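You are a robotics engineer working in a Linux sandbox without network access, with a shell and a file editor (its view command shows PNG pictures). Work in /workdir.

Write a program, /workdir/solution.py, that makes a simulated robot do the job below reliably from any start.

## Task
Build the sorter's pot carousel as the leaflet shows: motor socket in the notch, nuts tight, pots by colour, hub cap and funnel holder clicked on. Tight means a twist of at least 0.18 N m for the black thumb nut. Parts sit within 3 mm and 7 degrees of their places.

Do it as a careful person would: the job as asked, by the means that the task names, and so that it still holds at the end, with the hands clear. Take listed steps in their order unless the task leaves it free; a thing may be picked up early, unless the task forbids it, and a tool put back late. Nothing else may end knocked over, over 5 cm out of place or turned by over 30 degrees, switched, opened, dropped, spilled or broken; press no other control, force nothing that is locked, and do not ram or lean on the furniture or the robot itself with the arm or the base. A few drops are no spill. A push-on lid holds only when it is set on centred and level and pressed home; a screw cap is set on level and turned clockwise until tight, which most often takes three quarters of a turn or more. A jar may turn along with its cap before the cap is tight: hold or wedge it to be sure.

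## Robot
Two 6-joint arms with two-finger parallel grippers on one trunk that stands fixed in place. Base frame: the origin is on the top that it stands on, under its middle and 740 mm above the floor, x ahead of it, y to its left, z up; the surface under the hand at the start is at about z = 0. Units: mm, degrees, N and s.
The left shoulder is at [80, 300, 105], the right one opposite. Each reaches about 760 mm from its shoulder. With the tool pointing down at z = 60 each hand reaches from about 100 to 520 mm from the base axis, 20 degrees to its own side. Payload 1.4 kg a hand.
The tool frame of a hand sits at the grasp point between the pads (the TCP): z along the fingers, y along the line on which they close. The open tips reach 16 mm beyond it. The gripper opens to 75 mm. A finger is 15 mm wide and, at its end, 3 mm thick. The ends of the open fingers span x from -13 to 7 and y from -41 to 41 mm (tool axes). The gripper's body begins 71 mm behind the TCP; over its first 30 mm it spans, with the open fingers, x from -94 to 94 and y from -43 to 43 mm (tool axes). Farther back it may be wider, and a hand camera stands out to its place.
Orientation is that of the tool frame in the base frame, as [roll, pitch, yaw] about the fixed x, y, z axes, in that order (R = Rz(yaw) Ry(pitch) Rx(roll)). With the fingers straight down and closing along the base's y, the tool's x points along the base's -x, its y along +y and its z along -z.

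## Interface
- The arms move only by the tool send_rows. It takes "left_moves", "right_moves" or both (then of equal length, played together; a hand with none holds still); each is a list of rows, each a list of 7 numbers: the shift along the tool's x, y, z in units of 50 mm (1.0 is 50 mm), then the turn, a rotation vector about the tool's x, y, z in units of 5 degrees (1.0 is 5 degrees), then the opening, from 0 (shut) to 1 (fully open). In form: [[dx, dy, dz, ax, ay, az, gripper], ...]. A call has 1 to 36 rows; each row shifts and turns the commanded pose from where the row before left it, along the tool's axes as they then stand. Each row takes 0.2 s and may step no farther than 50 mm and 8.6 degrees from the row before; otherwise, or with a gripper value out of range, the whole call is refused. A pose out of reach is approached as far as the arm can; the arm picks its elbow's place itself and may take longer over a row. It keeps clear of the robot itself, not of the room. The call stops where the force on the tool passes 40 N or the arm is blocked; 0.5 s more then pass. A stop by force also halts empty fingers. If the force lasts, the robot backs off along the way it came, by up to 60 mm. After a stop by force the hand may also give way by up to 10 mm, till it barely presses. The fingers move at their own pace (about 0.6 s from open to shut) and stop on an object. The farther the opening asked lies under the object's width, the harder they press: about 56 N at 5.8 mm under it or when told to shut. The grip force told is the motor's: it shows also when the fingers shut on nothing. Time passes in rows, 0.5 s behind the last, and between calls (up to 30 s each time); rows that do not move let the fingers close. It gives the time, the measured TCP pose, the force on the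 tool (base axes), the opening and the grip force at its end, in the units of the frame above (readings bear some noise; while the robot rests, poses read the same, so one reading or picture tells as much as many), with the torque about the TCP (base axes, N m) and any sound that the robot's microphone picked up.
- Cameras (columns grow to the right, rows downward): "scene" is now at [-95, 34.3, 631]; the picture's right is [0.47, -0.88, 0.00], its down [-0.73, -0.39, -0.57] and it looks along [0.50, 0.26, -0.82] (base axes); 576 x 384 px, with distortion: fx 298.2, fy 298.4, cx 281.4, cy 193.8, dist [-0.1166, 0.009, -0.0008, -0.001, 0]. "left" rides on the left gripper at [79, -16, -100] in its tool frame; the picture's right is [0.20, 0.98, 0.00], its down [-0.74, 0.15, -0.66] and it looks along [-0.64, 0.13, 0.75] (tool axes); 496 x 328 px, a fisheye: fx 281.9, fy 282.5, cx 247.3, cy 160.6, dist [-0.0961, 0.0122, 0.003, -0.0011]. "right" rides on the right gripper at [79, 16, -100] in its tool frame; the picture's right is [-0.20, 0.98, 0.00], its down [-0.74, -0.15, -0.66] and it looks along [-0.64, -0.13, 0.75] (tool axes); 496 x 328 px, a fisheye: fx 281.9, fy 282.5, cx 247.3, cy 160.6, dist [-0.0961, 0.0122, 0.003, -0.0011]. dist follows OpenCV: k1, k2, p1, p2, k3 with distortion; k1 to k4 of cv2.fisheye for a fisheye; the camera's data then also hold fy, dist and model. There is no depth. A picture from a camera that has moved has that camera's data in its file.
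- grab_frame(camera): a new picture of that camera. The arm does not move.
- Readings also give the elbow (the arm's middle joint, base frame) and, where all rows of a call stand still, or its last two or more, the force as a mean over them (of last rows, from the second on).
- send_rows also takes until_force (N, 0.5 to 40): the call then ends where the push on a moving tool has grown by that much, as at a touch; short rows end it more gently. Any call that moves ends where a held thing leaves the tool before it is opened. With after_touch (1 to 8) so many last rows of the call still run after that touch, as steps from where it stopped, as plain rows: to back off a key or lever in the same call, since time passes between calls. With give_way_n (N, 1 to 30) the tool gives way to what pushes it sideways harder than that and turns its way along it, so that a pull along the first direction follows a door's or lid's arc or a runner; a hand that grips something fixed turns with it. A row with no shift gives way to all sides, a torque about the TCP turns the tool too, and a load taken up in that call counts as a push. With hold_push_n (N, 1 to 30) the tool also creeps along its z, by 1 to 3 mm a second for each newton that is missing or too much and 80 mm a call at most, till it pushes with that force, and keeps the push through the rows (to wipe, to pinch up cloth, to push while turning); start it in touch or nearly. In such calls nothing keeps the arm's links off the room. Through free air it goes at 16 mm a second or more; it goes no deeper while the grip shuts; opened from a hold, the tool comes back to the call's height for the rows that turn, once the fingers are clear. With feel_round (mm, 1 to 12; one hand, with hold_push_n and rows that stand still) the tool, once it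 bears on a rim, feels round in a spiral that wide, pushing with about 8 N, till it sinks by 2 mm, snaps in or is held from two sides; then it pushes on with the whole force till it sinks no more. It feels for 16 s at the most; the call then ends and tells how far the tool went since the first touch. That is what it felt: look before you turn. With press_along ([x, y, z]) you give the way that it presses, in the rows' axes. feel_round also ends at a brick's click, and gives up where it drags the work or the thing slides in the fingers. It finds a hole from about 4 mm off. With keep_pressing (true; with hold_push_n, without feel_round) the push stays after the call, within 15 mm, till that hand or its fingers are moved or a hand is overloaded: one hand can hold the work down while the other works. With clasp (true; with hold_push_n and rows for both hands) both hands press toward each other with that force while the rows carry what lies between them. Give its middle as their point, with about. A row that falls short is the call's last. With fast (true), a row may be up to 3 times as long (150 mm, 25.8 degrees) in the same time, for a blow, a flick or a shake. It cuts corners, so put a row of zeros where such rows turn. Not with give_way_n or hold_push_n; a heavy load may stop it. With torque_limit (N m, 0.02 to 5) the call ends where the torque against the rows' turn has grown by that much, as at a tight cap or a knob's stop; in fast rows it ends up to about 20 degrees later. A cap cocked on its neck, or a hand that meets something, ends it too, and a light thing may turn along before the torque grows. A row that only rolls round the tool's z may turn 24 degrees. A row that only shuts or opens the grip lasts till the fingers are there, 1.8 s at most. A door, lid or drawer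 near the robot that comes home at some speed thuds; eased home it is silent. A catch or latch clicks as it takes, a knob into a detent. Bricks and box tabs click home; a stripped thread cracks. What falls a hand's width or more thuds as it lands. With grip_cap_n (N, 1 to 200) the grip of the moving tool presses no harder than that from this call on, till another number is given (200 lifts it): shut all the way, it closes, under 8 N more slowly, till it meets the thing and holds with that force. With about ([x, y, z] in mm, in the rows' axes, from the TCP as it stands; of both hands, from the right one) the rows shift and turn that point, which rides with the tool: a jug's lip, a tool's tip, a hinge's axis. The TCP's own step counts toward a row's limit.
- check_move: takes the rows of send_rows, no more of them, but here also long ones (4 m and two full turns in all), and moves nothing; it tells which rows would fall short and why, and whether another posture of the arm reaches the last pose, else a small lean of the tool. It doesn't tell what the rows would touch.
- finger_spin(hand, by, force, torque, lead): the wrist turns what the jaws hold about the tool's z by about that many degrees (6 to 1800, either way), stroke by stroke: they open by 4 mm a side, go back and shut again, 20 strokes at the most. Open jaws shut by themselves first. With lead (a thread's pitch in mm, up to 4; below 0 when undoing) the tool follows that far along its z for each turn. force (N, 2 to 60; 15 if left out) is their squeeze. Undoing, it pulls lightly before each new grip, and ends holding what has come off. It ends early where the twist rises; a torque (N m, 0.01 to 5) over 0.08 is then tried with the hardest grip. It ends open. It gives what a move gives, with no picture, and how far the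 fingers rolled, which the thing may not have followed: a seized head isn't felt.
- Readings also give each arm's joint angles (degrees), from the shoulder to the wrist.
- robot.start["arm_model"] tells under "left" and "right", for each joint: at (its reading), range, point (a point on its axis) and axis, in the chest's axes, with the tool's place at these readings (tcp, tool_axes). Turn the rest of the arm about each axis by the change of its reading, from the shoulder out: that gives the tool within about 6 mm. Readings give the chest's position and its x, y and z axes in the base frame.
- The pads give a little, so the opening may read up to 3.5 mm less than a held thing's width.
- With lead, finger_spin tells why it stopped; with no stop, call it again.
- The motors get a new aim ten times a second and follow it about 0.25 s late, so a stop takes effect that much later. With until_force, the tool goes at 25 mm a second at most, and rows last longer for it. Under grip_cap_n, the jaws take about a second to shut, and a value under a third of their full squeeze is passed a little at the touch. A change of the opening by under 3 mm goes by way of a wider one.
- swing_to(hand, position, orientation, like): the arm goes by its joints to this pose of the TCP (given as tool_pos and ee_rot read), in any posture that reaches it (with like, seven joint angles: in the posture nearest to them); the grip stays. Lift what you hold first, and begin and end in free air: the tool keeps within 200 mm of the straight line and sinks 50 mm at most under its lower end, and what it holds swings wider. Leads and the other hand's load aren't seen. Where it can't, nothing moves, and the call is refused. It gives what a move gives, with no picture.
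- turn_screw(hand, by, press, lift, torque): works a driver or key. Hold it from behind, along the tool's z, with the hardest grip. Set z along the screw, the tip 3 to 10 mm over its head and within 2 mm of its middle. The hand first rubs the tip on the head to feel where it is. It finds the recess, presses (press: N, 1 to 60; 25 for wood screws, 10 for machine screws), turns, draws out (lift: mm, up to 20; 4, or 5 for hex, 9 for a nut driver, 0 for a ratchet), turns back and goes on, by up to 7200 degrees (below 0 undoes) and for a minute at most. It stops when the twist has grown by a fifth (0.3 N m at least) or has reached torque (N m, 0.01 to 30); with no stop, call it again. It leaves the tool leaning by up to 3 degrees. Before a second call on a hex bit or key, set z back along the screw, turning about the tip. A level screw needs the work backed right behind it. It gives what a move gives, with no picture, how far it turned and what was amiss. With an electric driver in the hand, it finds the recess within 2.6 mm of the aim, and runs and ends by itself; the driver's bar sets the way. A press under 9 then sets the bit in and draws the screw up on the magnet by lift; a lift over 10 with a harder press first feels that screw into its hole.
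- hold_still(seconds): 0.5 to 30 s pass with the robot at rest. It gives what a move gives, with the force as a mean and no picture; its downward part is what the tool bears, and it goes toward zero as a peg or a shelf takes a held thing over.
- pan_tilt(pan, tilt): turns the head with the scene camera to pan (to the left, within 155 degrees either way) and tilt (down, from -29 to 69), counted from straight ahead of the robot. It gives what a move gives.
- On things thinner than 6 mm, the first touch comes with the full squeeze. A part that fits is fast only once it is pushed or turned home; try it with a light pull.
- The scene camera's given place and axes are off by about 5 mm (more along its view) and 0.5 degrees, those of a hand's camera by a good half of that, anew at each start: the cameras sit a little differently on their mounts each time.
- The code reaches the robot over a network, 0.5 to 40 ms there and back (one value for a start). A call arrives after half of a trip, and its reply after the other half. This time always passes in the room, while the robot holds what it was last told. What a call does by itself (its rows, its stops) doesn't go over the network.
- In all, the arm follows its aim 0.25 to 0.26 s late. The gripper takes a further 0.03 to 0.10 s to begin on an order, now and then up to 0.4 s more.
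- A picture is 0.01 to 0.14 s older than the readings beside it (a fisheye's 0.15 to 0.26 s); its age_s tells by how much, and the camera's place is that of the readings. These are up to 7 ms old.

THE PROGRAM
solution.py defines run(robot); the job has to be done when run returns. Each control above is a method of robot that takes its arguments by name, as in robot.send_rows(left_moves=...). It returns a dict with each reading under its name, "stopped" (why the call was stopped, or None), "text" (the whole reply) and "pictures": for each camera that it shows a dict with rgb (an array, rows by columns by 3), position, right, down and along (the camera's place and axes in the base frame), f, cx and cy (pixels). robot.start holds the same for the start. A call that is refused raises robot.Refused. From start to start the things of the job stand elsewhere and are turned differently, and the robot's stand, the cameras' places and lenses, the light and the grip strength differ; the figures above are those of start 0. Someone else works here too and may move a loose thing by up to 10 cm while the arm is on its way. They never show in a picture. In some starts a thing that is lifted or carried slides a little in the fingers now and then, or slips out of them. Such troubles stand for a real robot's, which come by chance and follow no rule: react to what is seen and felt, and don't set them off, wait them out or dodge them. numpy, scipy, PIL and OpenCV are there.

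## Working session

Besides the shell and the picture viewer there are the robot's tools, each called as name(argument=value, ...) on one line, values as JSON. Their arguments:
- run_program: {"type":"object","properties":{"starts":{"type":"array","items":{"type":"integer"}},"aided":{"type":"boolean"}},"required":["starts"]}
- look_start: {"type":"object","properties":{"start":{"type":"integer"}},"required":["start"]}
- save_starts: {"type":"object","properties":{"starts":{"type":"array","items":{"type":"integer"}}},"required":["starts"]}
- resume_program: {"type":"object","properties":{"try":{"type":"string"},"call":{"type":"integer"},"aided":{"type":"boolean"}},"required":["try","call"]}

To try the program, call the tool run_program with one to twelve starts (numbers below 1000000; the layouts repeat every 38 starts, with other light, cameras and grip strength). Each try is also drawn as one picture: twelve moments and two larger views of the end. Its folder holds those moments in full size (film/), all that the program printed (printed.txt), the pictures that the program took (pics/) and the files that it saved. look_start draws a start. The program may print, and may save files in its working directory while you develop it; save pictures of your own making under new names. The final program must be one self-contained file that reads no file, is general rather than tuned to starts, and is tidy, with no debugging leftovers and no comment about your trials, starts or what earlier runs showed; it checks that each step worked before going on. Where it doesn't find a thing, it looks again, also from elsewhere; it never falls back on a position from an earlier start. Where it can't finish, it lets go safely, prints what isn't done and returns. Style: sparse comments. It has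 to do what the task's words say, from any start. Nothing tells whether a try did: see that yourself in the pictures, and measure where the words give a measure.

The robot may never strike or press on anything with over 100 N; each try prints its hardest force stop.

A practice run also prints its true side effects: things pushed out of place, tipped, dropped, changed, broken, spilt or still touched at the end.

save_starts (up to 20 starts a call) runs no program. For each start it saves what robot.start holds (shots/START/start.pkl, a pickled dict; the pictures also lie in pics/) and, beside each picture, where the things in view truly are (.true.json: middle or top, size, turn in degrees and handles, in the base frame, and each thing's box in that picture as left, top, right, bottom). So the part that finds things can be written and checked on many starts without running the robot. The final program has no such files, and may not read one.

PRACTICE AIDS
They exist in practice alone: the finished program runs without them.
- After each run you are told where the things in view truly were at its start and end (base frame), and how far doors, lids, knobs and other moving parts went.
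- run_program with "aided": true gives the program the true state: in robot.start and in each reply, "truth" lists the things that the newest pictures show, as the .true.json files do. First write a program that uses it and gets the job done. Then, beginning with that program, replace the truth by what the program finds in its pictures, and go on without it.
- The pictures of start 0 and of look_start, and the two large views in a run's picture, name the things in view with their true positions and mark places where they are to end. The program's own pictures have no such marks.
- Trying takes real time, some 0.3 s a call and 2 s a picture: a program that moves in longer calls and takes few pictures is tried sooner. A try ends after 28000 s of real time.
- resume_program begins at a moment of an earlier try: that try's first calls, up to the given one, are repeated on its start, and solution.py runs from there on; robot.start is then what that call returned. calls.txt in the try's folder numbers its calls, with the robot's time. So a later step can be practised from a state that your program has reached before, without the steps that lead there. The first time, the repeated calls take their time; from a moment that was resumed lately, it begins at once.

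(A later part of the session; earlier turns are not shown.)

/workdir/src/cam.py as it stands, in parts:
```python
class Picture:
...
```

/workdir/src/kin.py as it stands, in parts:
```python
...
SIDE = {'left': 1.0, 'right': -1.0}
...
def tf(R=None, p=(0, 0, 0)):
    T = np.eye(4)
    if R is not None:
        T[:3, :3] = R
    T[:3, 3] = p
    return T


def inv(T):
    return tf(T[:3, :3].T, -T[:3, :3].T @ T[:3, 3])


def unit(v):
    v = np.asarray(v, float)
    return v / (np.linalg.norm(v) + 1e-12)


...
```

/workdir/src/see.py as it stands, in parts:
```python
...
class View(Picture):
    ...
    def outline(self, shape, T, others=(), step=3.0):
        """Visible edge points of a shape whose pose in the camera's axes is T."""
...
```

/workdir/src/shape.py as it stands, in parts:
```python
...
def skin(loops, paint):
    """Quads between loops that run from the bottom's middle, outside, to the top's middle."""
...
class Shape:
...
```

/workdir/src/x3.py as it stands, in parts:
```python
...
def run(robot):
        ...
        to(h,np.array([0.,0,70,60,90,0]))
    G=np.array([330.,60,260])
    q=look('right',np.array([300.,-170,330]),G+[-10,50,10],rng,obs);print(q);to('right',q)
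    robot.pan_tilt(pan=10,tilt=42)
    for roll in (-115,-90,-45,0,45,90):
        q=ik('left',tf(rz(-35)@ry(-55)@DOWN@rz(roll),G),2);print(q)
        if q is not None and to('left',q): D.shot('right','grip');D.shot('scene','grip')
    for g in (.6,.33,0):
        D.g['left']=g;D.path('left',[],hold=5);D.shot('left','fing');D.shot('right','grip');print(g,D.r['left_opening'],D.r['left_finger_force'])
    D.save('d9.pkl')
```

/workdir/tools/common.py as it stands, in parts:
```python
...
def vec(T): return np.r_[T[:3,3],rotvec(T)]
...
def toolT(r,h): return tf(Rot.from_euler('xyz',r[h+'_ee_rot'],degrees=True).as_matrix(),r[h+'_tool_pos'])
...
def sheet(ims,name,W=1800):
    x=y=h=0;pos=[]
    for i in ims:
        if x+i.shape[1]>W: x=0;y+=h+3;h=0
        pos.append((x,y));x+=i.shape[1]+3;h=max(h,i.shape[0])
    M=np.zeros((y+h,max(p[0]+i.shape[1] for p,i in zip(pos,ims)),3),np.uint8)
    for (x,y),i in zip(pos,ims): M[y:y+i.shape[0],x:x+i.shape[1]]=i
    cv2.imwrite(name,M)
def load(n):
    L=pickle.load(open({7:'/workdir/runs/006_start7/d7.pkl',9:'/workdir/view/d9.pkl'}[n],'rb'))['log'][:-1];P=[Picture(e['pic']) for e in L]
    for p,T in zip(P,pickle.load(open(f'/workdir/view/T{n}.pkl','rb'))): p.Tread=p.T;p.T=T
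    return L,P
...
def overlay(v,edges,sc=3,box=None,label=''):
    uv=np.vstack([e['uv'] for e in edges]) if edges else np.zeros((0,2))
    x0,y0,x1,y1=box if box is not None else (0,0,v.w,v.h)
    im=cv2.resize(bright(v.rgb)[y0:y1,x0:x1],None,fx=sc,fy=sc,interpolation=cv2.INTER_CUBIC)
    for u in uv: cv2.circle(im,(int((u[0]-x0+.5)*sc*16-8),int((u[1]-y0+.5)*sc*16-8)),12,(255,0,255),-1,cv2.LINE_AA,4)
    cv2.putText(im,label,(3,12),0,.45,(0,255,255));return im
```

```bash
cd /workdir && cat src/kin.py src/cam.py src/shape.py src/see.py
```

```text
import numpy as np
from scipy.spatial.transform import Rotation as Rot

SIDE = {'left': 1.0, 'right': -1.0}
LO = np.array([-148., -88, 2, -88, 2, -118])
HI = np.array([173., 118, 175, 88, 178, 118])


def rx(a):
    c, s = np.cos(np.radians(a)), np.sin(np.radians(a))
    return np.array([[1, 0, 0], [0, c, -s], [0, s, c]])


def ry(a):
    c, s = np.cos(np.radians(a)), np.sin(np.radians(a))
    return np.array([[c, 0, s], [0, 1, 0], [-s, 0, c]])


def rz(a):
    c, s = np.cos(np.radians(a)), np.sin(np.radians(a))
    return np.array([[c, -s, 0], [s, c, 0], [0, 0, 1]])


def tf(R=None, p=(0, 0, 0)):
    T = np.eye(4)
    if R is not None:
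        T[:3, :3] = R
    T[:3, 3] = p
    return T


def inv(T):
    return tf(T[:3, :3].T, -T[:3, :3].T @ T[:3, 3])


def unit(v):
    v = np.asarray(v, float)
    return v / (np.linalg.norm(v) + 1e-12)


def wrap(a, period=360.0):
    return (a + period / 2) % period - period / 2


def rotvec(R):
    return Rot.from_matrix(R[:3, :3]).as_rotvec(degrees=True)


def turn(v):
    return Rot.from_rotvec(v, degrees=True).as_matrix()


def chain(hand, q):
    s = SIDE[hand]
    steps = [tf(rz(-s * q[0]), (60, 300 * s, 64)), tf(ry(q[1]), (20, 0, 41)), tf(ry(q[2]), (0, 0, 264)),
             tf(ry(q[3]), (-60, 0, 245)), tf(rx(-s * (q[4] - 90)), (0, 0, 75.3)), tf(rz(-s * q[5])),
             tf(None, (44, 0, 165))]
    out, T = [], np.eye(4)
    for S in steps:
        T = T @ S
        out.append(T)
    return out


def fk(hand, q):
    return chain(hand, q)[-1]


def ik(hand, T, margin=0.0):
    s, R = SIDE[hand], T[:3, :3]
    w = T[:3, 3] - R @ (44, 0, 165) - (60, 300 * s, 105)
    az = np.degrees(np.arctan2(w[1], w[0]))
    M = rz(-az) @ R
    pitch = np.degrees(np.arctan2(M[0, 2], M[2, 2]))
    b = np.radians(pitch)
    u, v = np.hypot(w[0], w[1]) - 20 - 75.3 * np.sin(b), w[2] - 75.3 * np.cos(b)
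    fore = np.hypot(60, 245)
    c = (u * u + v * v - 264 ** 2 - fore ** 2) / (2 * 264 * fore)
    if abs(c) > 1:
        return None
    e = np.arccos(c)
    q2 = np.degrees(np.arctan2(u, v) - np.arctan2(fore * np.sin(e), 264 + fore * c))
    q3 = np.degrees(e + np.arctan2(60, 245))
    q = np.array([-s * az, q2, q3, wrap(pitch - q2 - q3), 90 + s * np.degrees(np.arcsin(np.clip(M[1, 2], -1, 1))),
                  -s * np.degrees(np.arctan2(M[1, 0], M[1, 1]))])
    return q if np.all(q >= LO + margin) and np.all(q <= HI - margin) else None


class Picture:
    def __init__(self, data):
        self.rgb = np.ascontiguousarray(data['rgb'])
        self.h, self.w = self.rgb.shape[:2]
        self.f = np.array([data['f'], data.get('fy', data['f'])], float)
        self.c = np.array([data['cx'], data['cy']], float)
        self.dist = np.array(data.get('dist', np.zeros(5)), float)
        self.fisheye = data.get('model') == 'fisheye'
        u, _, vt = np.linalg.svd(np.array([data['right'], data['down'], data['along']], float).T)
        self.T = tf(u @ vt, data['position'])

    def pixels(self, P):
        """Pixels of points given in the camera's own axes."""
        x, y, z = P[..., 0], P[..., 1], P[..., 2]
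        k = self.dist
        if self.fisheye:
            r = np.hypot(x, y) + 1e-9
            t = np.arctan2(r, z)
            s = np.minimum(t, 1.45) ** 2
            g = t * (1 + s * (k[0] + s * (k[1] + s * (k[2] + s * k[3])))) / r
            return np.stack([x * g, y * g], -1) * self.f + self.c
        z = np.maximum(z, 1e-3)
        x, y = x / z, y / z
        s = np.minimum(x * x + y * y, 3.0)
        g = 1 + s * (k[0] + s * (k[1] + s * k[4]))
        return np.stack([x * g + 2 * k[2] * x * y + k[3] * (s + 2 * x * x),
                         y * g + 2 * k[3] * x * y + k[2] * (s + 2 * y * y)], -1) * self.f + self.c

    def project(self, P):
        return self.pixels((np.asarray(P, float) - self.T[:3, 3]) @ self.T[:3, :3])

    def rays(self, uv):
        """Unit rays through pixels, in the camera's own axes."""
        m = (np.asarray(uv, float) - self.c) / self.f
        v = m.copy()
        for _ in range(12):
            r = np.linalg.norm(v, axis=-1, keepdims=True) + 1e-9
            d = np.concatenate([v / r * np.sin(r), np.cos(r)] if self.fisheye else [v, np.ones_like(r)], -1)
            v = v + m - (self.pixels(d) - self.c) / self.f
        return d / np.linalg.norm(d, axis=-1, keepdims=True)

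    def on_level(self, uv, z):
        d = self.rays(uv) @ self.T[:3, :3].T
        return self.T[:3, 3] + d * ((z - self.T[2, 3]) / np.minimum(d[..., 2], -1e-3))[..., None]


PAINTS = ['none', 'teal', 'orange', 'red', 'yellow', 'green', 'blue', 'brass', 'black', 'hand', 'white', 'steel',
          'wood', 'grey']


def ring(r, z, x=0.0, y=0.0, n=32):
    a = np.arange(n) * 2 * np.pi / n
    r = r * (1 + 3.3 / n ** 2)
    return np.c_[x + r * np.cos(a), y + r * np.sin(a), np.full(n, float(z))]


def square(hx, hy, z, x=0.0, y=0.0, n=4):
    a = (np.arange(n) + (0.5 if n == 4 else 0)) * 2 * np.pi / n
    m = np.maximum(np.abs(np.cos(a)), np.abs(np.sin(a)))
    return np.c_[x + hx * np.cos(a) / m, y + hy * np.sin(a) / m, np.full(n, float(z))]


def skin(loops, paint):
    """Quads between loops that run from the bottom's middle, outside, to the top's middle."""
    L = np.array(loops, float)
    M = np.roll(L, -1, 1)
    quads = np.stack([L[:-1], M[:-1], M[1:], L[1:]], 2)
    paint = [paint] * len(quads) if isinstance(paint, str) else paint
    return quads, np.repeat([[PAINTS.index(p)] for p in paint], L.shape[1], 1)


def lathe(profile, paint, x=0.0, y=0.0, n=32):
    return skin([ring(r, z, x, y, n) for r, z in profile], paint)


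def block(x0, x1, y0, y1, z0, z1, paint):
    x, y, hx, hy = (x0 + x1) / 2, (y0 + y1) / 2, (x1 - x0) / 2, (y1 - y0) / 2
    return skin([square(k * hx, k * hy, z, x, y) for k, z in ((0, z0), (1, z0), (1, z1), (0, z1))], paint)


class Shape:
    def __init__(self, skins):
        faces, paints, ends, sides, n = [], [], [], [], 0
        for quads, paint in skins:
            k = n + np.arange(paint.size).reshape(paint.shape)
            n += paint.size
            faces.append(quads.reshape(-1, 4, 3))
            paints.append(paint.ravel())
            ends += [quads[:, :, :2].reshape(-1, 2, 3), quads[-1][:, 2:], quads[:, :, 1:3].reshape(-1, 2, 3)]
            sides += [np.c_[k.ravel(), np.roll(k, 1, 0).ravel()], np.c_[k[-1], k[0]],
                      np.c_[k.ravel(), np.roll(k, -1, 1).ravel()]]
        self.faces, self.paint = np.vstack(faces), np.concatenate(paints)
        self.ends, self.sides = np.vstack(ends), np.vstack(sides)
        N = np.cross(self.faces[:, 2] - self.faces[:, 0], self.faces[:, 3] - self.faces[:, 1])
        self.area = np.linalg.norm(N, axis=1) / 2
        self.normal = N / (2 * self.area[:, None] + 1e-12)
        a, b = self.sides.T
        self.sharp = ((self.normal[a] * self.normal[b]).sum(1) < 0.8) | (self.paint[a] != self.paint[b])
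        points = self.faces.reshape(-1, 3)
        self.lo, self.hi = points.min(0), points.max(0)
        self.middle = (self.lo + self.hi) / 2
        self.radius = np.linalg.norm(points - self.middle, axis=1).max()

    def facing(self, eye):
        return ((eye - self.faces.mean(1)) * self.normal).sum(1) > 0

    def cast(self, eye, rays):
        """Distance and face of the first hit along unit rays from the eye."""
        dist, face = np.full(len(rays), np.inf), np.zeros(len(rays), int)
        c = self.middle - eye
        near = np.flatnonzero((c @ c - np.maximum(rays @ c, 0) ** 2) < self.radius ** 2)
        front = np.flatnonzero(self.facing(eye))
        if len(near) and len(front):
            V, d = self.faces[front] - eye, rays[near]
            W = np.cross(V, np.roll(V, -1, 1))
            inside = d @ W[:, 0].T <= 1e-9
            for k in (1, 2, 3):
                inside &= d @ W[:, k].T <= 1e-9
            i, j = np.nonzero(inside)
            N = self.normal[front[j]]
            t = (V.mean(1)[j] * N).sum(1) / np.minimum((d[i] * N).sum(1), -1e-9)
            order = np.argsort(-t)
            dist[near[i[order]]], face[near[i[order]]] = t[order], front[j[order]]
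        return dist, face


HUES = {'teal': (178, 22, 0.3), 'orange': (20, 11, 0.62), 'red': (356, 14, 0.55), 'yellow': (47, 11, 0.62),
        'green': (125, 30, 0.4), 'blue': (222, 18, 0.58), 'brass': (44, 12, 0.62)}


def ramp(v, lo, hi):
    return np.clip((v - lo) / (hi - lo), 0, 1)


def sample(image, uv):
    flat = uv.reshape(-1, uv.shape[-2], 2).astype(np.float32)
    out = cv2.remap(image, flat[..., 0], flat[..., 1], cv2.INTER_LINEAR, borderMode=cv2.BORDER_REPLICATE)
    return out.reshape(uv.shape[:-1] + image.shape[2:])


class View(Picture):
    def __init__(self, data):
        super().__init__(data)
        rgb = cv2.GaussianBlur(self.rgb.astype(np.float32), (0, 0), 0.6)
        self.level = np.percentile(rgb.max(2), 80)
        self.img = rgb / self.level
        y = self.img @ np.float32([0.3, 0.5, 0.2])
        self.tone = np.dstack([y, (self.img[..., 0] - y) * 0.9, (self.img[..., 2] - y) * 0.9])
        self.hsv = cv2.cvtColor(self.img + 0.02, cv2.COLOR_RGB2HSV)
        self.keys = {}

    def key(self, paint):
        """How much each pixel looks like this paint, 0 to 1; None for paints without a colour of their own."""
        if paint not in self.keys:
            h, s, v = self.hsv[..., 0], self.hsv[..., 1], self.hsv[..., 2]
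            k = None
            if paint in HUES:
                hue, width, sat = HUES[paint]
                k = ramp(np.abs(wrap(h - hue)), 1.3 * width, 0.7 * width) * ramp(s, sat - 0.1, sat + 0.06)
            elif paint == 'black':
                k = ramp(v, 0.55, 0.35) * ramp(s * v, 0.2, 0.12)
            elif paint == 'hand':
                k = ramp(v, 0.75, 0.3)
            self.keys[paint] = None if k is None else k.astype(np.float32)
        return self.keys[paint]

    def inside(self, uv, rim=3):
        ok = np.all((uv > rim) & (uv < (self.w - 1 - rim, self.h - 1 - rim)), -1)
        return ok & (np.linalg.norm(uv - self.c, axis=-1) < 266 - rim) if self.fisheye else ok

    def outline(self, shape, T, others=(), step=3.0):
        """Visible edge points of a shape whose pose in the camera's axes is T."""
        eye = inv(T)[:3, 3]
        front = shape.facing(eye)[shape.sides]
        e = np.flatnonzero((front[:, 0] != front[:, 1]) | (shape.sharp & front[:, 0]))
        A, B = shape.ends[e, 0], shape.ends[e, 1]
        mid = (A + B) / 2 - eye
        length = np.cumsum(np.linalg.norm(np.cross(B - A, mid), axis=1) / (mid * mid).sum(1) * self.f[0] / step)
        at = np.arange(0.5, length[-1] if len(e) else 0)
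        k = np.searchsorted(length, at)
        t = (length[k] - at) / np.diff(np.r_[0, length])[k]
        P = A[k] + (B - A)[k] * t[:, None]
        C = P @ T[:3, :3].T + T[:3, 3]
        ok = self.inside(self.pixels(C)) & (C[:, 2] > 10)
        P, C, k, t = P[ok], C[ok], k[ok], t[ok]
        far = np.linalg.norm(C, axis=1)
        ray = C / far[:, None]
        along = (B - A)[k] @ T[:3, :3].T
        across = np.cross(ray, along)
        across /= np.linalg.norm(across, axis=1)[:, None] + 1e-12
        rays = np.vstack([ray + across * s / self.f[0] for s in (-0.02, 0.02, -1.2, 1.2)])
        dist, paint, normal = np.full(len(rays), 1e4), np.zeros(len(rays), int), np.zeros((len(rays), 3))
        for other, S in [(shape, T), *others]:
            d, f = other.cast(inv(S)[:3, 3], rays @ S[:3, :3])
            hit = d < dist
            dist[hit], paint[hit], normal[hit] = d[hit], other.paint[f[hit]], other.normal[f[hit]] @ S[:3, :3].T
        dist, paint, normal = dist.reshape(4, -1) - far, paint.reshape(4, -1), normal.reshape(4, -1, 3)
        ok = (np.abs(dist[:2].min(0)) < 1.0) & (dist[2:].min(0) > -12)
        ok &= (paint[0] != paint[1]) | ((normal[0] * normal[1]).sum(1) < 0.8)
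        ok &= (paint[2] != paint[3]) | ((normal[2] * normal[3]).sum(1) < 0.8)
        ok &= ~((paint[0] == paint[1]) & (paint[2] != paint[3]))
        uv = self.pixels(C)
        tangent = self.pixels(C + 0.01 * along / np.linalg.norm(along, axis=1)[:, None]) - uv
        n = tangent[:, ::-1] * (-1, 1) / (np.linalg.norm(tangent, axis=1)[:, None] + 1e-12)
        return {'P': P[ok], 'n': n[ok], 'uv': uv[ok], 'paint': paint[2:].T[ok], 'edge': e[k][ok], 't': t[ok]}

    def profiles(self, edge, reach):
        """Strength of the expected edge at each half pixel along the points' normals."""
        s = np.arange(-2 * reach - 6, 2 * reach + 7) / 2
        n = edge['n']
        uv = edge['uv'][:, None] + s[:, None] * n[:, None]
        side = n[:, None, ::-1] * (-1, 1)
        tone = sum(sample(self.tone, uv + side * k) for k in (-1.0, 0.0, 1.0)) / 3
        power = np.linalg.norm(tone[:, 8:-4] - tone[:, 4:-8], axis=2)
        gate, keyed = np.zeros(power.shape), np.zeros(len(n), bool)
        for p in np.unique(edge['paint']):
            key = self.key(PAINTS[p])
            if key is not None:
                sign = (edge['paint'][:, 0] == p).astype(float) - (edge['paint'][:, 1] == p)
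                m = sign != 0
                if m.any():
                    k = sample(key, uv[m])
                    change = (k[:, 1:-11] + k[:, 3:-9] - k[:, 9:-3] - k[:, 11:-1]) / 2 * sign[m, None]
                    gate[m] = np.maximum(gate[m], ramp(change, 0.05, 0.4))
                    keyed |= m
        gate[~keyed] = 1
        return s[6:-6], power, gate * self.inside(uv[:, 6:-6], 1), keyed

    def match(self, edge, sigma):
        """Offset along the normal to the likeliest edge near each point, and its weight."""
        s, power, gate, keyed = self.profiles(edge, int(2.5 * sigma) + 2)
        peak = (power[:, 1:-1] >= power[:, :-2]) & (power[:, 1:-1] > power[:, 2:])
        value = (power / (power + 0.1) * gate * ramp(power, 0.015, 0.04))[:, 1:-1] * peak
        k = np.argmax(value * np.exp(-0.5 * (s[1:-1] / (sigma + 1)) ** 2), 1)
        i = np.arange(len(k))
        a, b, c = power[i, k], power[i, k + 1], power[i, k + 2]
        return s[k + 1] + 0.25 * np.clip((c - a) / (2 * b - a - c + 1e-6), -1, 1), value[i, k], keyed

    def slopes(self, C, n):
        """Change of the points' places along their normals with a shift and a turn in the camera's axes."""
        uv = self.pixels(C)
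        g = np.stack([((self.pixels(C + 0.01 * d) - uv) * n).sum(1) / 0.01 for d in np.eye(3)], 1)
        return np.c_[g, np.radians(np.cross(C, g))]
```

```bash
cd /workdir && cat tools/common.py tools/models.py tools/o3.py src/x_dev.py
```

```text
import sys,pickle,cv2,json,time
exec(open('/workdir/src/kin.py').read());exec(open('/workdir/src/cam.py').read())
from scipy.optimize import least_squares
np.set_printoptions(precision=2,suppress=True,linewidth=170)
def dT(x): return tf(turn(x[3:]),x[:3])
def vec(T): return np.r_[T[:3,3],rotvec(T)]
CORN=np.array([[a,b,c] for a in(-.5,.5) for b in(-.5,.5) for c in(-.5,.5)])
def toolT(r,h): return tf(Rot.from_euler('xyz',r[h+'_ee_rot'],degrees=True).as_matrix(),r[h+'_tool_pos'])
def torques(h,q,load=0.):
    C=chain(h,q);s=SIDE[h];ax=[-s*C[0][:3,2],C[1][:3,1],C[2][:3,1],C[3][:3,1],-s*C[4][:3,0],-s*C[5][:3,2]]
    ms=[(1,1.47,(0,0,132)),(2,.98,(-54,0,121)),(3,.47,(0,0,55)),(4,.40,(0,0,0)),(5,.65,(0,0,70)),(5,.08,(110,-16*s,65)),(6,load,(0,0,0))]
    t=np.zeros(6)
    for k,m,c in ms:
        p=C[k][:3,:3]@c+C[k][:3,3]
        for j in range(min(k+1,6)): t[j]+=ax[j]@np.cross(p-C[j][:3,3],[0,0,-9.81e-3*m])
    return t
def qread(r,h):
    q=np.delete(r[h+'_joint angles'],2);return q
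def bright(rgb):
    im=rgb[...,::-1].astype(np.float32)/255
    return (np.clip(im/np.percentile(im,99.5),0,1)**0.8*255).astype(np.uint8)
def ortho(p,T,ax,c,ur,vr,s=4,grid=10,label=''):
    a,b=ax;k=3-a-b
    u,v=np.meshgrid(np.arange(ur[0],ur[1],1/s),np.arange(vr[1],vr[0],-1/s));X=np.zeros(u.shape+(3,));X[...,a]=u;X[...,b]=v;X[...,k]=c
    uv=p.project(X@T[:3,:3].T+T[:3,3]).astype(np.float32);im=cv2.remap(bright(p.rgb),uv[...,0],uv[...,1],cv2.INTER_CUBIC)
    for x in range(int(np.ceil(ur[0]/grid))*grid,int(ur[1]),grid):
        for y in range(int(np.ceil(vr[0]/grid))*grid,int(vr[1]),grid):
            cv2.circle(im,(int((x-ur[0])*s),int((vr[1]-y)*s)),1,(0,0,255),-1)
        if x%(2*grid)==0: cv2.putText(im,str(x),(int((x-ur[0])*s)-8,im.shape[0]-3),0,.38,(255,0,255))
    for y in range(int(np.ceil(vr[0]/grid))*grid,int(vr[1]),grid):
        if y%(2*grid)==0: cv2.putText(im,str(y),(0,int((vr[1]-y)*s)+4),0,.38,(255,0,255))
    cv2.putText(im,label,(30,12),0,.45,(0,255,255));return im
def sheet(ims,name,W=1800):
    x=y=h=0;pos=[]
    for i in ims:
        if x+i.shape[1]>W: x=0;y+=h+3;h=0
        pos.append((x,y));x+=i.shape[1]+3;h=max(h,i.shape[0])
    M=np.zeros((y+h,max(p[0]+i.shape[1] for p,i in zip(pos,ims)),3),np.uint8)
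    for (x,y),i in zip(pos,ims): M[y:y+i.shape[0],x:x+i.shape[1]]=i
    cv2.imwrite(name,M)
def load(n):
    L=pickle.load(open({7:'/workdir/runs/006_start7/d7.pkl',9:'/workdir/view/d9.pkl'}[n],'rb'))['log'][:-1];P=[Picture(e['pic']) for e in L]
    for p,T in zip(P,pickle.load(open(f'/workdir/view/T{n}.pkl','rb'))): p.Tread=p.T;p.T=T
    return L,P
def facing(p,c):
    d=np.array(c)-p.T[:3,3];return tf(rz(np.degrees(np.arctan2(d[1],d[0]))-90),c)
exec(open('/workdir/src/shape.py').read());exec(open('/workdir/src/see.py').read())
MG=dict(globals());exec(open('/workdir/tools/models.py').read(),MG);DIM=MG['DIM'];build=MG['build']
NAME={'carousel base':'base','stepper motor':'motor','motor plate':'plate','black thumb nut':'nut','hub cap':'cap','turntable':'table','funnel holder':'holder','feed funnel':'funnel'}
OFF={'base':(-30,0,-93.5),'motor':(0,3.5,-48.5),'plate':(0,0,-3),'nut':(0,0,-7),'cap':(0,0,-8),'table':(0,0,-11),'holder':(33.5,0,-10),'funnel':(0,0,-23),'pot':(0,0,-18)}
def truthpose(t):
    n=NAME.get(t['name'],'pot' if 'sorting pot' in t['name'] else None)
    if n is None: return None,None
    return n,tf(rz(t['yaw']),t['centre'])@tf(None,OFF[n])
def overlay(v,edges,sc=3,box=None,label=''):
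    uv=np.vstack([e['uv'] for e in edges]) if edges else np.zeros((0,2))
    x0,y0,x1,y1=box if box is not None else (0,0,v.w,v.h)
    im=cv2.resize(bright(v.rgb)[y0:y1,x0:x1],None,fx=sc,fy=sc,interpolation=cv2.INTER_CUBIC)
    for u in uv: cv2.circle(im,(int((u[0]-x0+.5)*sc*16-8),int((u[1]-y0+.5)*sc*16-8)),12,(255,0,255),-1,cv2.LINE_AA,4)
    cv2.putText(im,label,(3,12),0,.45,(0,255,255));return im
# parametric models for offline fitting; origin: on the part's axis, at its bottom
DIM={
'base':dict(zb=15,ci=22.2,co=26,zc=27,notch=11,sx=50,sr=6,zs=55,tr=3,zt=73,px=112,ph=10,zp=171,gh=6,zg=187,fx=18,fy=22,zf=19,lx=32,ly0=-63,ly1=-46,x0=-80,x1=140,yb=70),
'motor':dict(h=21,ch=3.5,z1=8,z2=31,z3=40,rc=10,z4=44,z5=67,sq=7,z6=87,rp=4,z7=97,sw=8,sd=28,sz0=1,sz1=8,lw=14,lz0=11,lz1=28),
'plate':dict(hx=62,hy=21,t=6,r=11.7,sx=50,sr=3.6),
'nut':dict(r=13,h=14,ri=3.2),
'cap':dict(r=12,h=16),
'table':dict(r=88,t=4,rh=18,zh=22,sq=7.5,R=60,ro=24,ri=21.5,zr=11),
'pot':dict(r0=19.5,r1=22,h=36,w=2),
'holder':dict(d=52,ro=26.5,ri=21.5,t=7,nw=7,b=11.5,h=20,sq=6.4),
'funnel':dict(r0=8,z1=6,r2=21,z2=26,z3=32,r=24,h=46,w=2),
'stand':dict(ro=24,ri=21,h=36),
}
def build(name,d,colour='red'):
    globals().update(d)
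    if name=='base':
        S=[block(x0,x1,-yb,yb,0,zb,'wood'),block(-lx,lx,ly0,ly1,zb,zb+.2,'white'),block(-co,co,ci,co,zb,zc,'teal'),
           block(px-fx,px+fx,-fy,fy,zb,zf,'teal'),block(px-ph,px+ph,-ph,ph,zf,zp,'steel'),block(px-gh,px+gh,-gh,gh,zp,zg,'steel')]
        for s in (-1,1):
            S+=[block(*sorted((s*ci,s*co)),-co,ci,zb,zc,'teal'),block(*sorted((s*notch,s*ci)),-co,-ci,zb,zc,'teal'),
                lathe([(0,zb),(sr,zb),(sr,zs),(tr,zs),(tr,zt),(0,zt)],'steel',s*sx,n=16)]
    if name=='motor':
        o=np.array([(h,h-ch),(h-ch,h),(ch-h,h),(-h,h-ch),(-h,ch-h),(ch-h,-h),(h-ch,-h),(h,ch-h)])
        S=[skin([np.c_[o*k,[z]*8] for k,z in ((0,0),(1,0),(1,z1),(1,z2),(1,z3),(0,z3))],['steel','steel','black','steel','steel']),
           lathe([(0,z4),(rc,z4),(rc,z5),(0,z5)],'brass',n=24),block(-sq,sq,-sq,sq,z5,z6,'brass'),lathe([(0,z6),(rp,z6),(rp,z7),(0,z7)],'steel',n=16),
           block(-sw,sw,-sd,-h,sz0,sz1,'white'),block(-lw,lw,-h-.2,-h,lz0,lz1,'white')]
    if name=='plate':
        S=[]
        for x,w,rr in ((0,2*sx-hx,r),(-sx,hx-sx,sr),(sx,hx-sx,sr)):
            S.append(skin([ring(rr,0,x,n=24),square(w,hy,0,x,n=24),square(w,hy,t,x,n=24),ring(rr,t,x,n=24),ring(rr,0,x,n=24)],'teal'))
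    if name=='nut': S=[lathe([(ri,0),(r,0),(r,h),(ri,h),(ri,0)],'black',n=24)]
    if name=='cap': S=[lathe([(0,0),(r,0),(r,h),(0,h)],'orange',n=24)]
    if name=='table':
        S=[skin([square(sq,sq,0,n=64),ring(r,0,n=64),ring(r,t,n=64),ring(rh,t,n=64),ring(rh,zh,n=64),square(sq,sq,zh,n=64),square(sq,sq,0,n=64)],'white')]
        S+=[lathe([(ri,t),(ro,t),(ro,zr),(ri,zr),(ri,t)],'white',x,y) for x,y in ((R,0),(0,R),(-R,0),(0,-R))]
    if name=='pot': S=[lathe([(0,0),(r0,0),(r1,h),(r1-w,h),(r0-w,2),(0,2)],colour)]
    if name=='holder':
        dd=d['d'] if isinstance(d,dict) else d
        S=[lathe([(ri,0),(ro,0),(ro,t),(ri,t),(ri,0)],'teal',-dd),block(ro-3-dd,-b,-nw,nw,0,t,'teal'),
           skin([square(k,k,z) for k,z in ((sq,0),(b,0),(b,h),(sq,h),(sq,0))],'teal')]
    if name=='funnel': S=[lathe([(r0-w,0),(r0,0),(r0,z1),(r2,z2),(r2,z3),(r,z3),(r,h),(r-w,h),(r2-w,z2),(r0-w,z1),(r0-w,0)],'orange')]
    if name=='stand': S=[lathe([(ri,0),(ro,0),(ro,h),(ri,h),(ri,0)],'grey')]
    return Shape(S)
from common import *
import common
ims=[]
for n,ix in ((7,(23,30)),(9,(4,33-8))):
  L,P=load(n)
  for i in ix[:1] if n==9 else ix:
    v=View(L[i]['pic']);v.T=P[i].T;E=[];t0=time.time()
    for t in L[0]['truth']:
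        k,T=truthpose(t)
        if k: E.append(v.outline(build(k,DIM[k]),inv(v.T)@T))
    print(time.time()-t0,[len(e['uv']) for e in E])
    ims.append(overlay(v,E,1.2))
# gripper in its own frame
D=pickle.load(open('runs/008_start9/d9.pkl','rb'))['log'];L,P=load(9)
kT=pickle.load(open('view/kT.pkl','rb'))
for i,h,ax,c,ur in ((23,'left',(0,2),38,(-130,110)),(20,'right',(0,2),0,(-130,110)),(19,'left',(1,2),-20,(-100,100)),(20,'left',(1,2),-20,(-100,100)),(29,'left',(1,2),-20,(-100,100))):
    e=D[i];p=Picture(e['pic']);off={'left':[1.22,.72,0,-2.3,.97,2.22],'right':[-1.45,.81,.52,.16,.1,3.31]}
    if e['cam']=='right': q=qread(e['r'],'right');p.T=fk('right',q+off['right'])@inv(fk('right',q))@p.T
    ims.append(ortho(p,fk(h,qread(e['r'],h)+off[h]),ax,c,ur,(-260,40),1.7,label=str(i)))
sheet(ims,'view/a.png',1880)

import cv2, pickle, time
np.set_printoptions(precision=2, suppress=True, linewidth=170)
DOWN = np.diag([-1., 1, -1])
def camT(h):
    s=SIDE[h]; a=unit([-0.64,0.13*s,0.755]); r=unit([0.203*s,0.98,0]); r=unit(r-a*(r@a))
    return tf(np.c_[r,np.cross(a,r),a],(78.7,-16.2*s,-100.7))
def spheres(h,q):
    C=chain(h,q);T=C[-1];s=SIDE[h]
    L=[(-3,y,10,10) for y in (-40,0,40)]+[(-15,y,-20,18) for y in (-42,0,42)]+[(-30,y,-50,26) for y in (-45,0,45)]
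    L+=[(x,y,-95,34) for x in (-70,-20) for y in (-30,30)]+[(79,-16*s,-105,30),(30,0,-120,30),(-44,0,-150,45),(-44,0,-210,50)]
    L=np.array(L,float);P=L[:,:3]@T[:3,:3].T+T[:3,3]
    E=np.array([C[2][:3,3]+(C[3][:3,3]-C[2][:3,3])*t for t in (0,.25,.5,.75,1)]+[C[1][:3,3]+(C[2][:3,3]-C[1][:3,3])*t for t in (.4,.7)])
    return np.vstack([P,E]),np.r_[L[:,3],[45]*7]
def clear(h,q,obs):
    P,r=spheres(h,q);d=(P[:,2]-r).min()
    d=min(d,(np.hypot(P[:-7,0]-60,P[:-7,1]-300*SIDE[h])-r[:-7]).min()-70)
    for T,hs in obs:
        Q=np.abs((P-T[:3,3])@T[:3,:3])-hs
        d=min(d,(np.linalg.norm(np.maximum(Q,0),axis=1)-r).min())
    return d
def free(h,a,b,obs,m):
    n=int(np.abs(b-a).max()/2)+2
    return all(clear(h,a+(b-a)*t,obs)>m for t in np.linspace(0,1,n)[1:])
def plan(h,a,b,obs,m,rng):
    m=min(m,clear(h,a,obs)-3,clear(h,b,obs)-1)
    if free(h,a,b,obs,m): return [b]
    for k in range(200):
        up=np.array([0,-rng.uniform(0,25),-rng.uniform(0,25),-rng.uniform(-10,20),0,0])
        c,d=np.clip(a+up,LO+3,HI-3),np.clip(b+up,LO+3,HI-3)
        if free(h,a,c,obs,m) and free(h,d,b,obs,m) and free(h,c,d,obs,m): return [c,d,b]
class Dev:
    def __init__(s,robot):
        s.robot=robot;s.r=robot.start;s.log=[];s.moves=[]
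        s.qc={h:s.q(h) for h in SIDE};s.g={h:1. for h in SIDE}
        for h in SIDE: s.swing(h,s.q(h)+[0,-6,-10,-3,0,0])
    def q(s,h): return np.delete(s.r[h+'_joint angles'],2)
    def swing(s,h,q):
        T=fk(h,q)
        s.r=s.robot.swing_to(hand=h,position=T[:3,3].tolist(),orientation=Rot.from_matrix(T[:3,:3]).as_euler('xyz',degrees=True).tolist(),like=np.insert(q,2,0).tolist())
        s.qc[h]=q;s.rec(h,'swing')
    def rec(s,h,k):
        s.moves.append((k,h,s.qc[h].copy(),s.q(h),{a:b for a,b in s.r.items() if a not in('pictures','text')}))
        if s.r['stopped']: print('STOP',s.r['stopped'])
    def path(s,h,qs,hold=0,**kw):
        rows=[];a=s.qc[h];T=fk(h,a)
        for b in qs:
            n=1
            while True:
                Ts=[T]+[fk(h,a+(b-a)*(i+1)/n) for i in range(n)]
                D=[inv(x)@y for x,y in zip(Ts,Ts[1:])]
                if all(np.linalg.norm(d[:3,3])<40 and np.linalg.norm(rotvec(d))<8 for d in D): break
                n+=1
            rows+=[[*(d[:3,3]/50).tolist(),*(rotvec(d)/5).tolist(),s.g[h]] for d in D];a=b;T=Ts[-1]
        rows+=[[0,0,0,0,0,0,s.g[h]]]*hold
        for i in range(0,len(rows),36): s.r=s.robot.send_rows(**{h+'_moves':rows[i:i+36]},**kw)
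        s.qc[h]=a;s.rec(h,'rows')
    def shot(s,c,tag=''):
        r=s.robot.grab_frame(camera=c)
        s.log.append(dict(cam=c,tag=tag,pic=r['pictures'][c],truth=r.get('truth'),r={a:b for a,b in s.r.items() if a not in('pictures','text')},qc=dict(s.qc)))
    def save(s,name): pickle.dump(dict(log=s.log,moves=s.moves),open(name,'wb'))
def obstacles(truth):
    obs=[]
    for t in truth:
        if 'size' not in t: continue
        T=tf(rz(t['yaw']),t['centre']);hs=np.array(t['size'])/2
        if t['name']=='carousel base':
            obs+=[(T@tf(None,(0,0,-84)),np.array([110,70,10])),(T@tf(None,(-25,0,-65)),np.array([60,25,30])),(T@tf(None,(85,0,0)),np.array([20,20,94]))]
        elif 'leaflet' not in t['name']: obs.append((T,hs))
    obs.append((tf(ry(27),(590,200,130)),np.array([6,600,150])))
    obs.append((tf(None,(-40,0,300)),np.array([90,70,400])))
    return obs
def views(h,tgt,n,obs,rng,dist=(120,170),elev=(20,90)):
    c=[]
    for k in range(6000):
        az,el=rng.uniform(-180,180),rng.uniform(*elev)
        d=rz(az)@ry(el)@np.array([1.,0,0])
        x=unit(np.cross([0,0,1],d));R=np.c_[x,np.cross(d,x),d]@rz(rng.uniform(-180,180))@rx(-rng.uniform(10,22))
        q=ik(h,tf(R,np.array(tgt)-d*rng.uniform(*dist))@inv(camT(h)),5)
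        if q is not None and abs(q[0])<100 and clear(h,q,obs)>14: c.append((d,q))
        if len(c)>80: break
    if not c: return []
    out=[max(c,key=lambda e:-e[0][2])]
    while len(out)<min(n,len(c)): out.append(max(c,key=lambda e:min(np.linalg.norm(e[0]-o[0]) for o in out)))
    return [o[1] for o in out]
```

```bash
cd /workdir && sed -i "s/for x,w,rr in ((0,2\*sx-hx,r)/for x,ww,rr in ((0,2*sx-hx,r)/; s/square(w,hy,0,x,n=24),square(w,hy,t,x,n=24)/square(ww,hy,0,x,n=24),square(ww,hy,t,x,n=24)/" tools/models.py && sed -i "s/def build(name,d,colour='red'):/def build(name,dim,colour='red'):/; s/globals().update(d)/globals().update(dim)/; s/dd=d\['d'\] if isinstance(d,dict) else d/dd=dim['d']/" tools/models.py && PYTHONPATH=tools python3 tools/o3.py
```

```text
Traceback (most recent call last):
  File "/workdir/tools/o3.py", line 1, in <module>
    from common import *
  File "/workdir/tools/common.py", line 1, in <module>
    import sys,pickle,cv2,json,time
ModuleNotFoundError: No module named 'cv2'
```

```bash
cd /workdir && echo $PYTHONPATH; python3 tools/o3.py
```

```text
0.032472848892211914 [264, 0, 21, 707, 81, 78, 0, 0, 21, 7, 6, 26, 34]
0.012827396392822266 [0, 0, 260, 0, 0, 0, 0, 0, 140, 66, 58, 0, 307]
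0.01224970817565918 [0, 189, 155, 0, 0, 0, 0, 0, 39, 47, 25, 0, 141]
```

View /workdir/view/a.png

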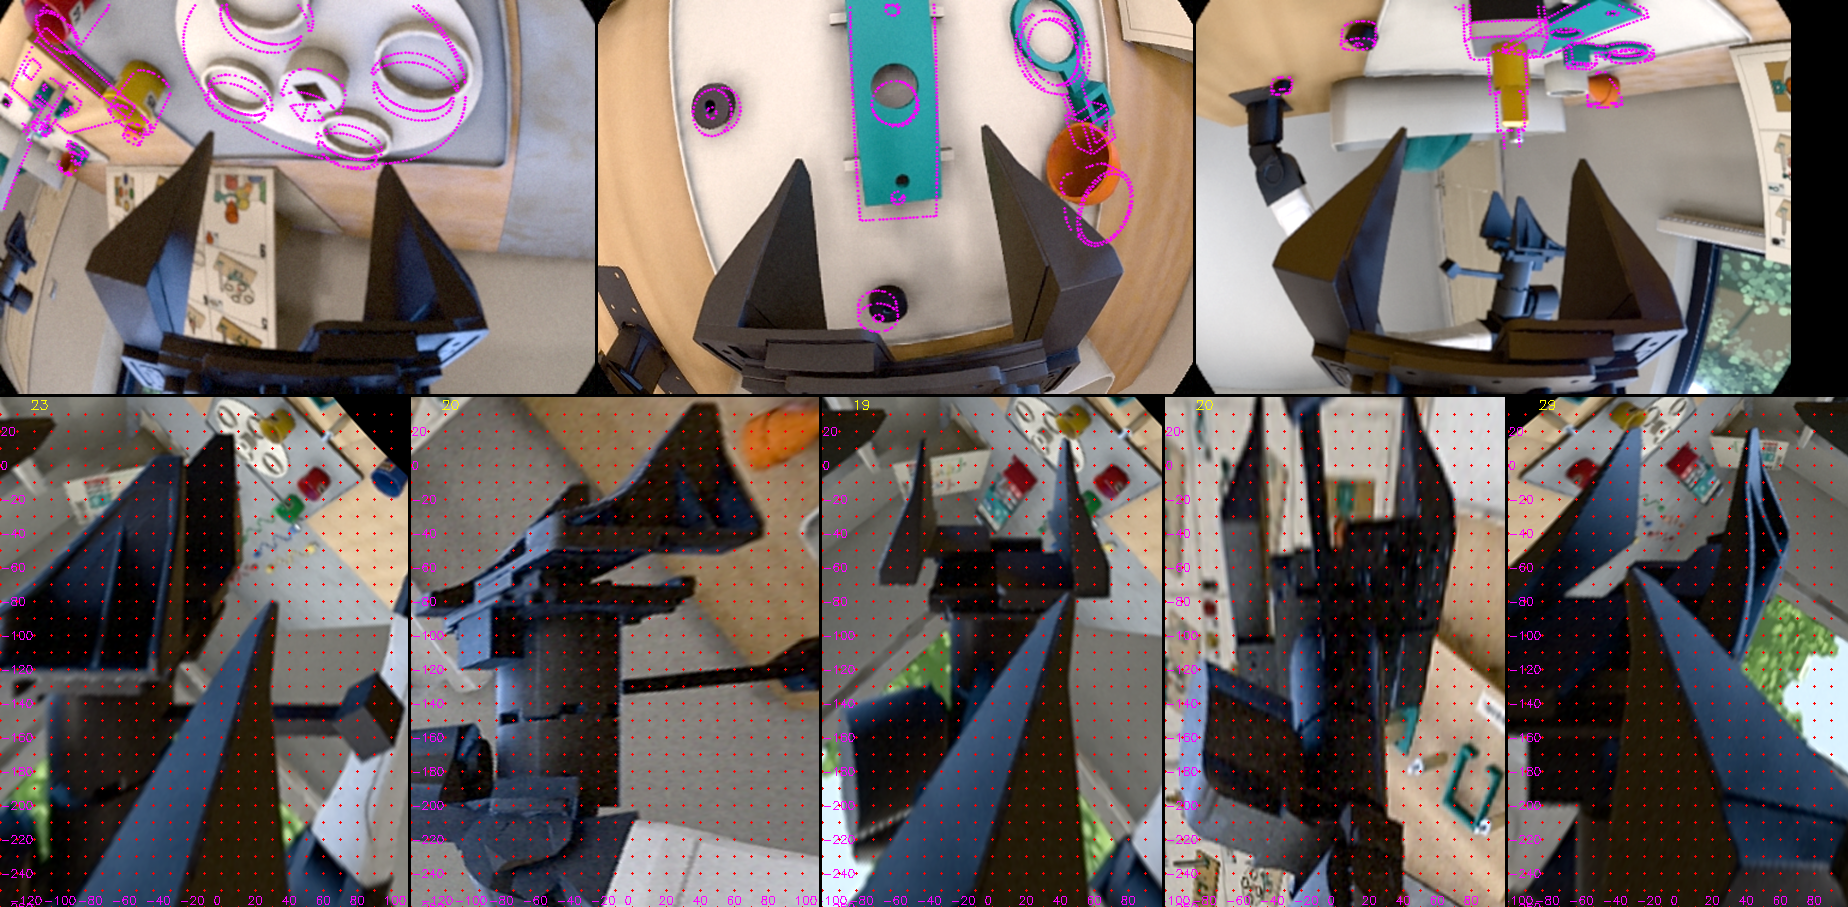

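```bash
cd /workdir && cat > tools/o4.py <<'E'
from common import *
D=pickle.load(open('runs/008_start9/d9.pkl','rb'))['log']
for i,e in enumerate(D):
    if i>17: print(i,e['cam'],e['tag'],e['r']['left_opening'],e['r']['right_opening'],end=' | ')
ims=[]
for i in (29,30,31,32,33,34,35,36):
    e=D[i];im=(np.clip(e['pic']['rgb'][...,::-1]/170.,0,1)**.55*255).astype(np.uint8);im=cv2.resize(im[30:,50:450],None,fx=1.15,fy=1.15,interpolation=cv2.INTER_CUBIC);cv2.putText(im,str(i)+e['cam'],(3,14),0,.5,(0,0,255));ims.append(im)
sheet(ims,'view/a.png',1880)
E
python3 tools/o4.py
```

```text
18 right funnel 75.0 75.0 | 19 right grip 75.0 75.0 | 20 scene grip 75.0 75.0 | 21 right grip 75.0 75.0 | 22 scene grip 75.0 75.0 | 23 right grip 75.0 75.0 | 24 scene grip 75.0 75.0 | 25 right grip 75.0 75.0 | 26 scene grip 75.0 75.0 | 27 right grip 75.0 75.0 | 28 scene grip 75.0 75.0 | 29 right grip 75.0 75.0 | 30 scene grip 75.0 75.0 | 31 left fing 44.9 75.0 | 32 right grip 44.9 75.0 | 33 left fing 25.1 75.0 | 34 right grip 25.1 75.0 | 35 left fing 0.0 75.0 | 36 right grip 0.0 75.0 | 
```

View /workdir/view/a.png

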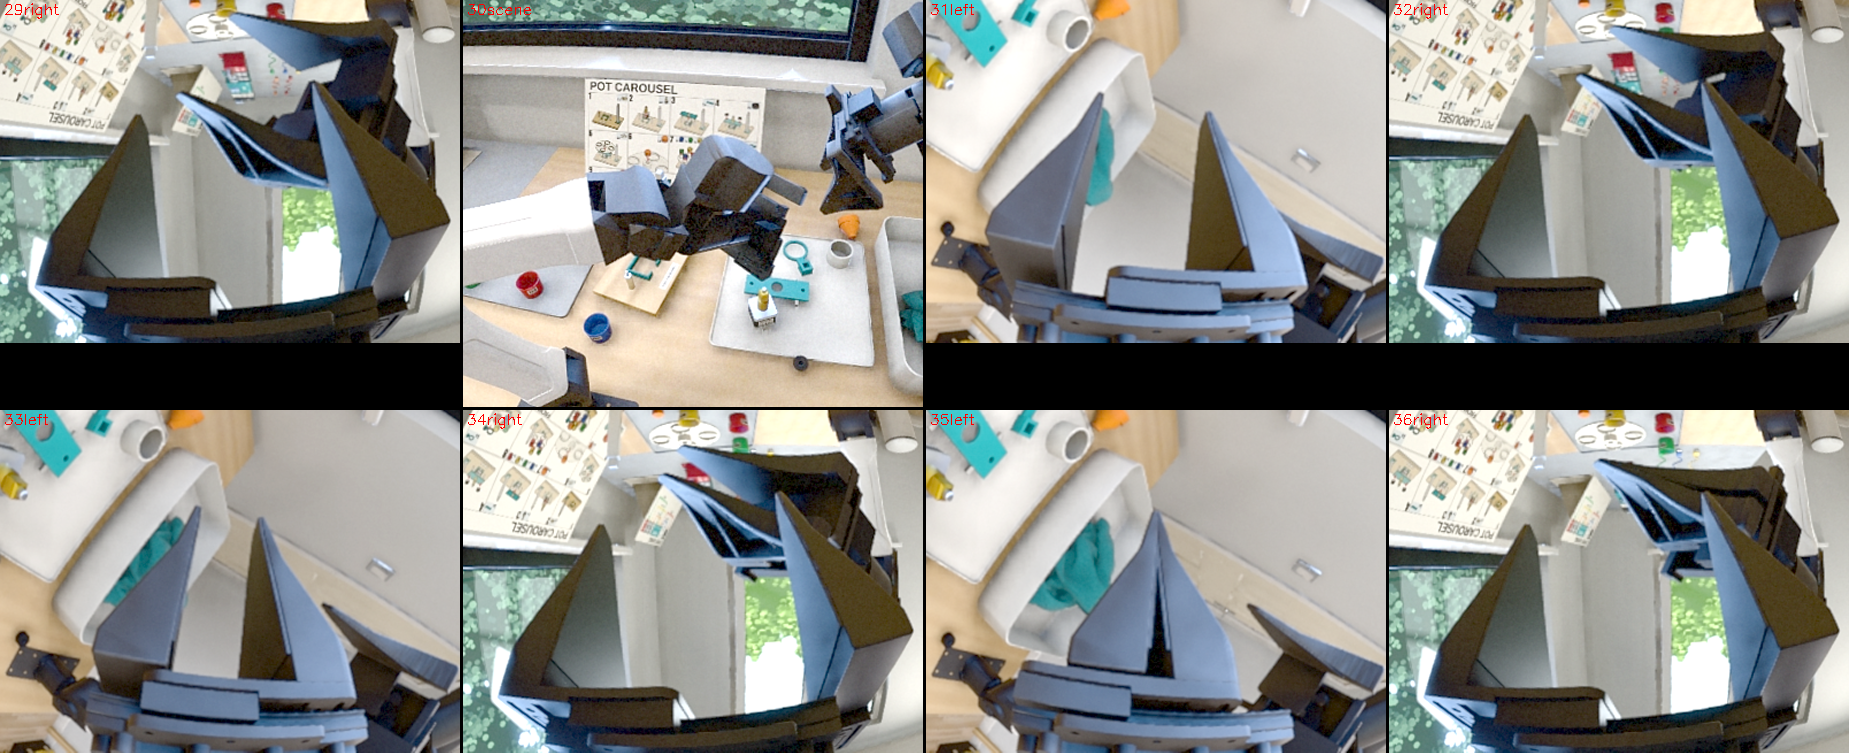

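```bash
cd /workdir && cat > tools/fing.py <<'E'
# finger model: loops of (x,y,z) corners: front-inner, back-inner, back-outer, front-outer
FING=np.array([[(2,0,16),(-4,0,16),(-4,2.5,16),(2,2.5,16)],
               [(5,.7,-10),(-22,.7,-10),(-22,8,-10),(5,10,-10)],
               [(10,2,-45),(-55,2,-45),(-55,22,-45),(10,26,-45)],
               [(0,3,-72),(-85,3,-72),(-85,28,-72),(0,30,-72)]],float)
def finger(F,s):
    L=np.array([np.repeat(F[-1].mean(0)[None],4,0),*F[::-1],np.repeat(F[0].mean(0)[None],4,0)])*(1,s,1)
    return Shape([skin(L[:,::-1] if s>0 else L,'hand')])
def camT(h):
    s=SIDE[h]; a=unit([-0.64,0.13*s,0.755]); r=unit([0.203*s,0.98,0]); r=unit(r-a*(r@a))
    return tf(np.c_[r,np.cross(a,r),a],(78.7,-16.2*s,-100.7))
E
cat > tools/o5.py <<'E'
from common import *
exec(open('tools/fing.py').read())
D=pickle.load(open('runs/008_start9/d9.pkl','rb'))['log']
ims=[]
for i in (29,31,33,35):
    e=D[i];h=e['cam'];v=View(e['pic']);C=inv(toolT(e['r'],h))@v.T;o=e['r'][h+'_opening']
    print(C,np.abs(C-camT(h)).max())
    S=[(finger(FING,s),inv(C)@tf(None,(0,s*o/2,0))) for s in (-1,1)]
    ims.append(overlay(v,[v.outline(*S[k],[S[1-k]]) for k in (0,1)],2,(50,60,450,328)))
sheet(ims,'view/a.png',1880)
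for n in range(0,38,8):
    st=pickle.load(open(f'shots/{n}/start.pkl','rb'))
    for h in SIDE: print(vec(inv(camT(h))@inv(toolT(st,h))@Picture(st['pictures'][h]).T),Picture(st['pictures'][h]).f,Picture(st['pictures'][h]).c)
E
python3 tools/o5.py
```

```text
[[  -0.2    -0.74   -0.64   78.27]
 [   0.98   -0.15   -0.13   16.88]
 [  -0.     -0.66    0.75 -100.49]
 [   0.      0.      0.      1.  ]] 0.6771645583490802
[[   0.2    -0.74   -0.64   79.31]
 [   0.98    0.15    0.13  -15.38]
 [   0.     -0.66    0.75 -100.88]
 [   0.      0.      0.      1.  ]] 0.817047682357849
[[   0.2    -0.74   -0.64   79.27]
 [   0.98    0.15    0.13  -15.43]
 [   0.     -0.66    0.75 -101.05]
 [   0.      0.      0.      1.  ]] 0.7691518742538612
[[   0.2    -0.74   -0.64   79.23]
 [   0.98    0.15    0.13  -15.4 ]
 [   0.     -0.66    0.75 -100.8 ]
 [   0.      0.      0.      1.  ]] 0.8036427652733771
[-0.32  0.15  0.13 -0.13  0.13  0.04] [281.9 282.5] [247.3 160.6]
[ 0.53 -0.07  0.01 -0.17 -0.1   0.02] [281.9 282.5] [247.3 160.6]
[-0.72  0.12 -0.46 -0.18  0.23  0.  ] [281.9 282.5] [247.3 160.6]
[ 0.76  0.44  0.45 -0.14 -0.04 -0.06] [281.9 282.5] [247.3 160.6]
[ 0.37  0.19 -0.19 -0.16  0.13  0.06] [281.9 282.5] [247.3 160.6]
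[-0.59 -0.16 -0.22 -0.21 -0.19  0.04] [281.9 282.5] [247.3 160.6]
[-0.37 -0.26  0.18 -0.11  0.23  0.03] [281.9 282.5] [247.3 160.6]
[ 0.34 -0.51 -0.11 -0.11 -0.07  0.02] [281.9 282.5] [247.3 160.6]
[-0.42  0.1  -0.44 -0.15  0.1  -0.05] [281.9 282.5] [247.3 160.6]
[ 0.11  0.36  0.24 -0.13 -0.2  -0.01] [281.9 282.5] [247.3 160.6]
```

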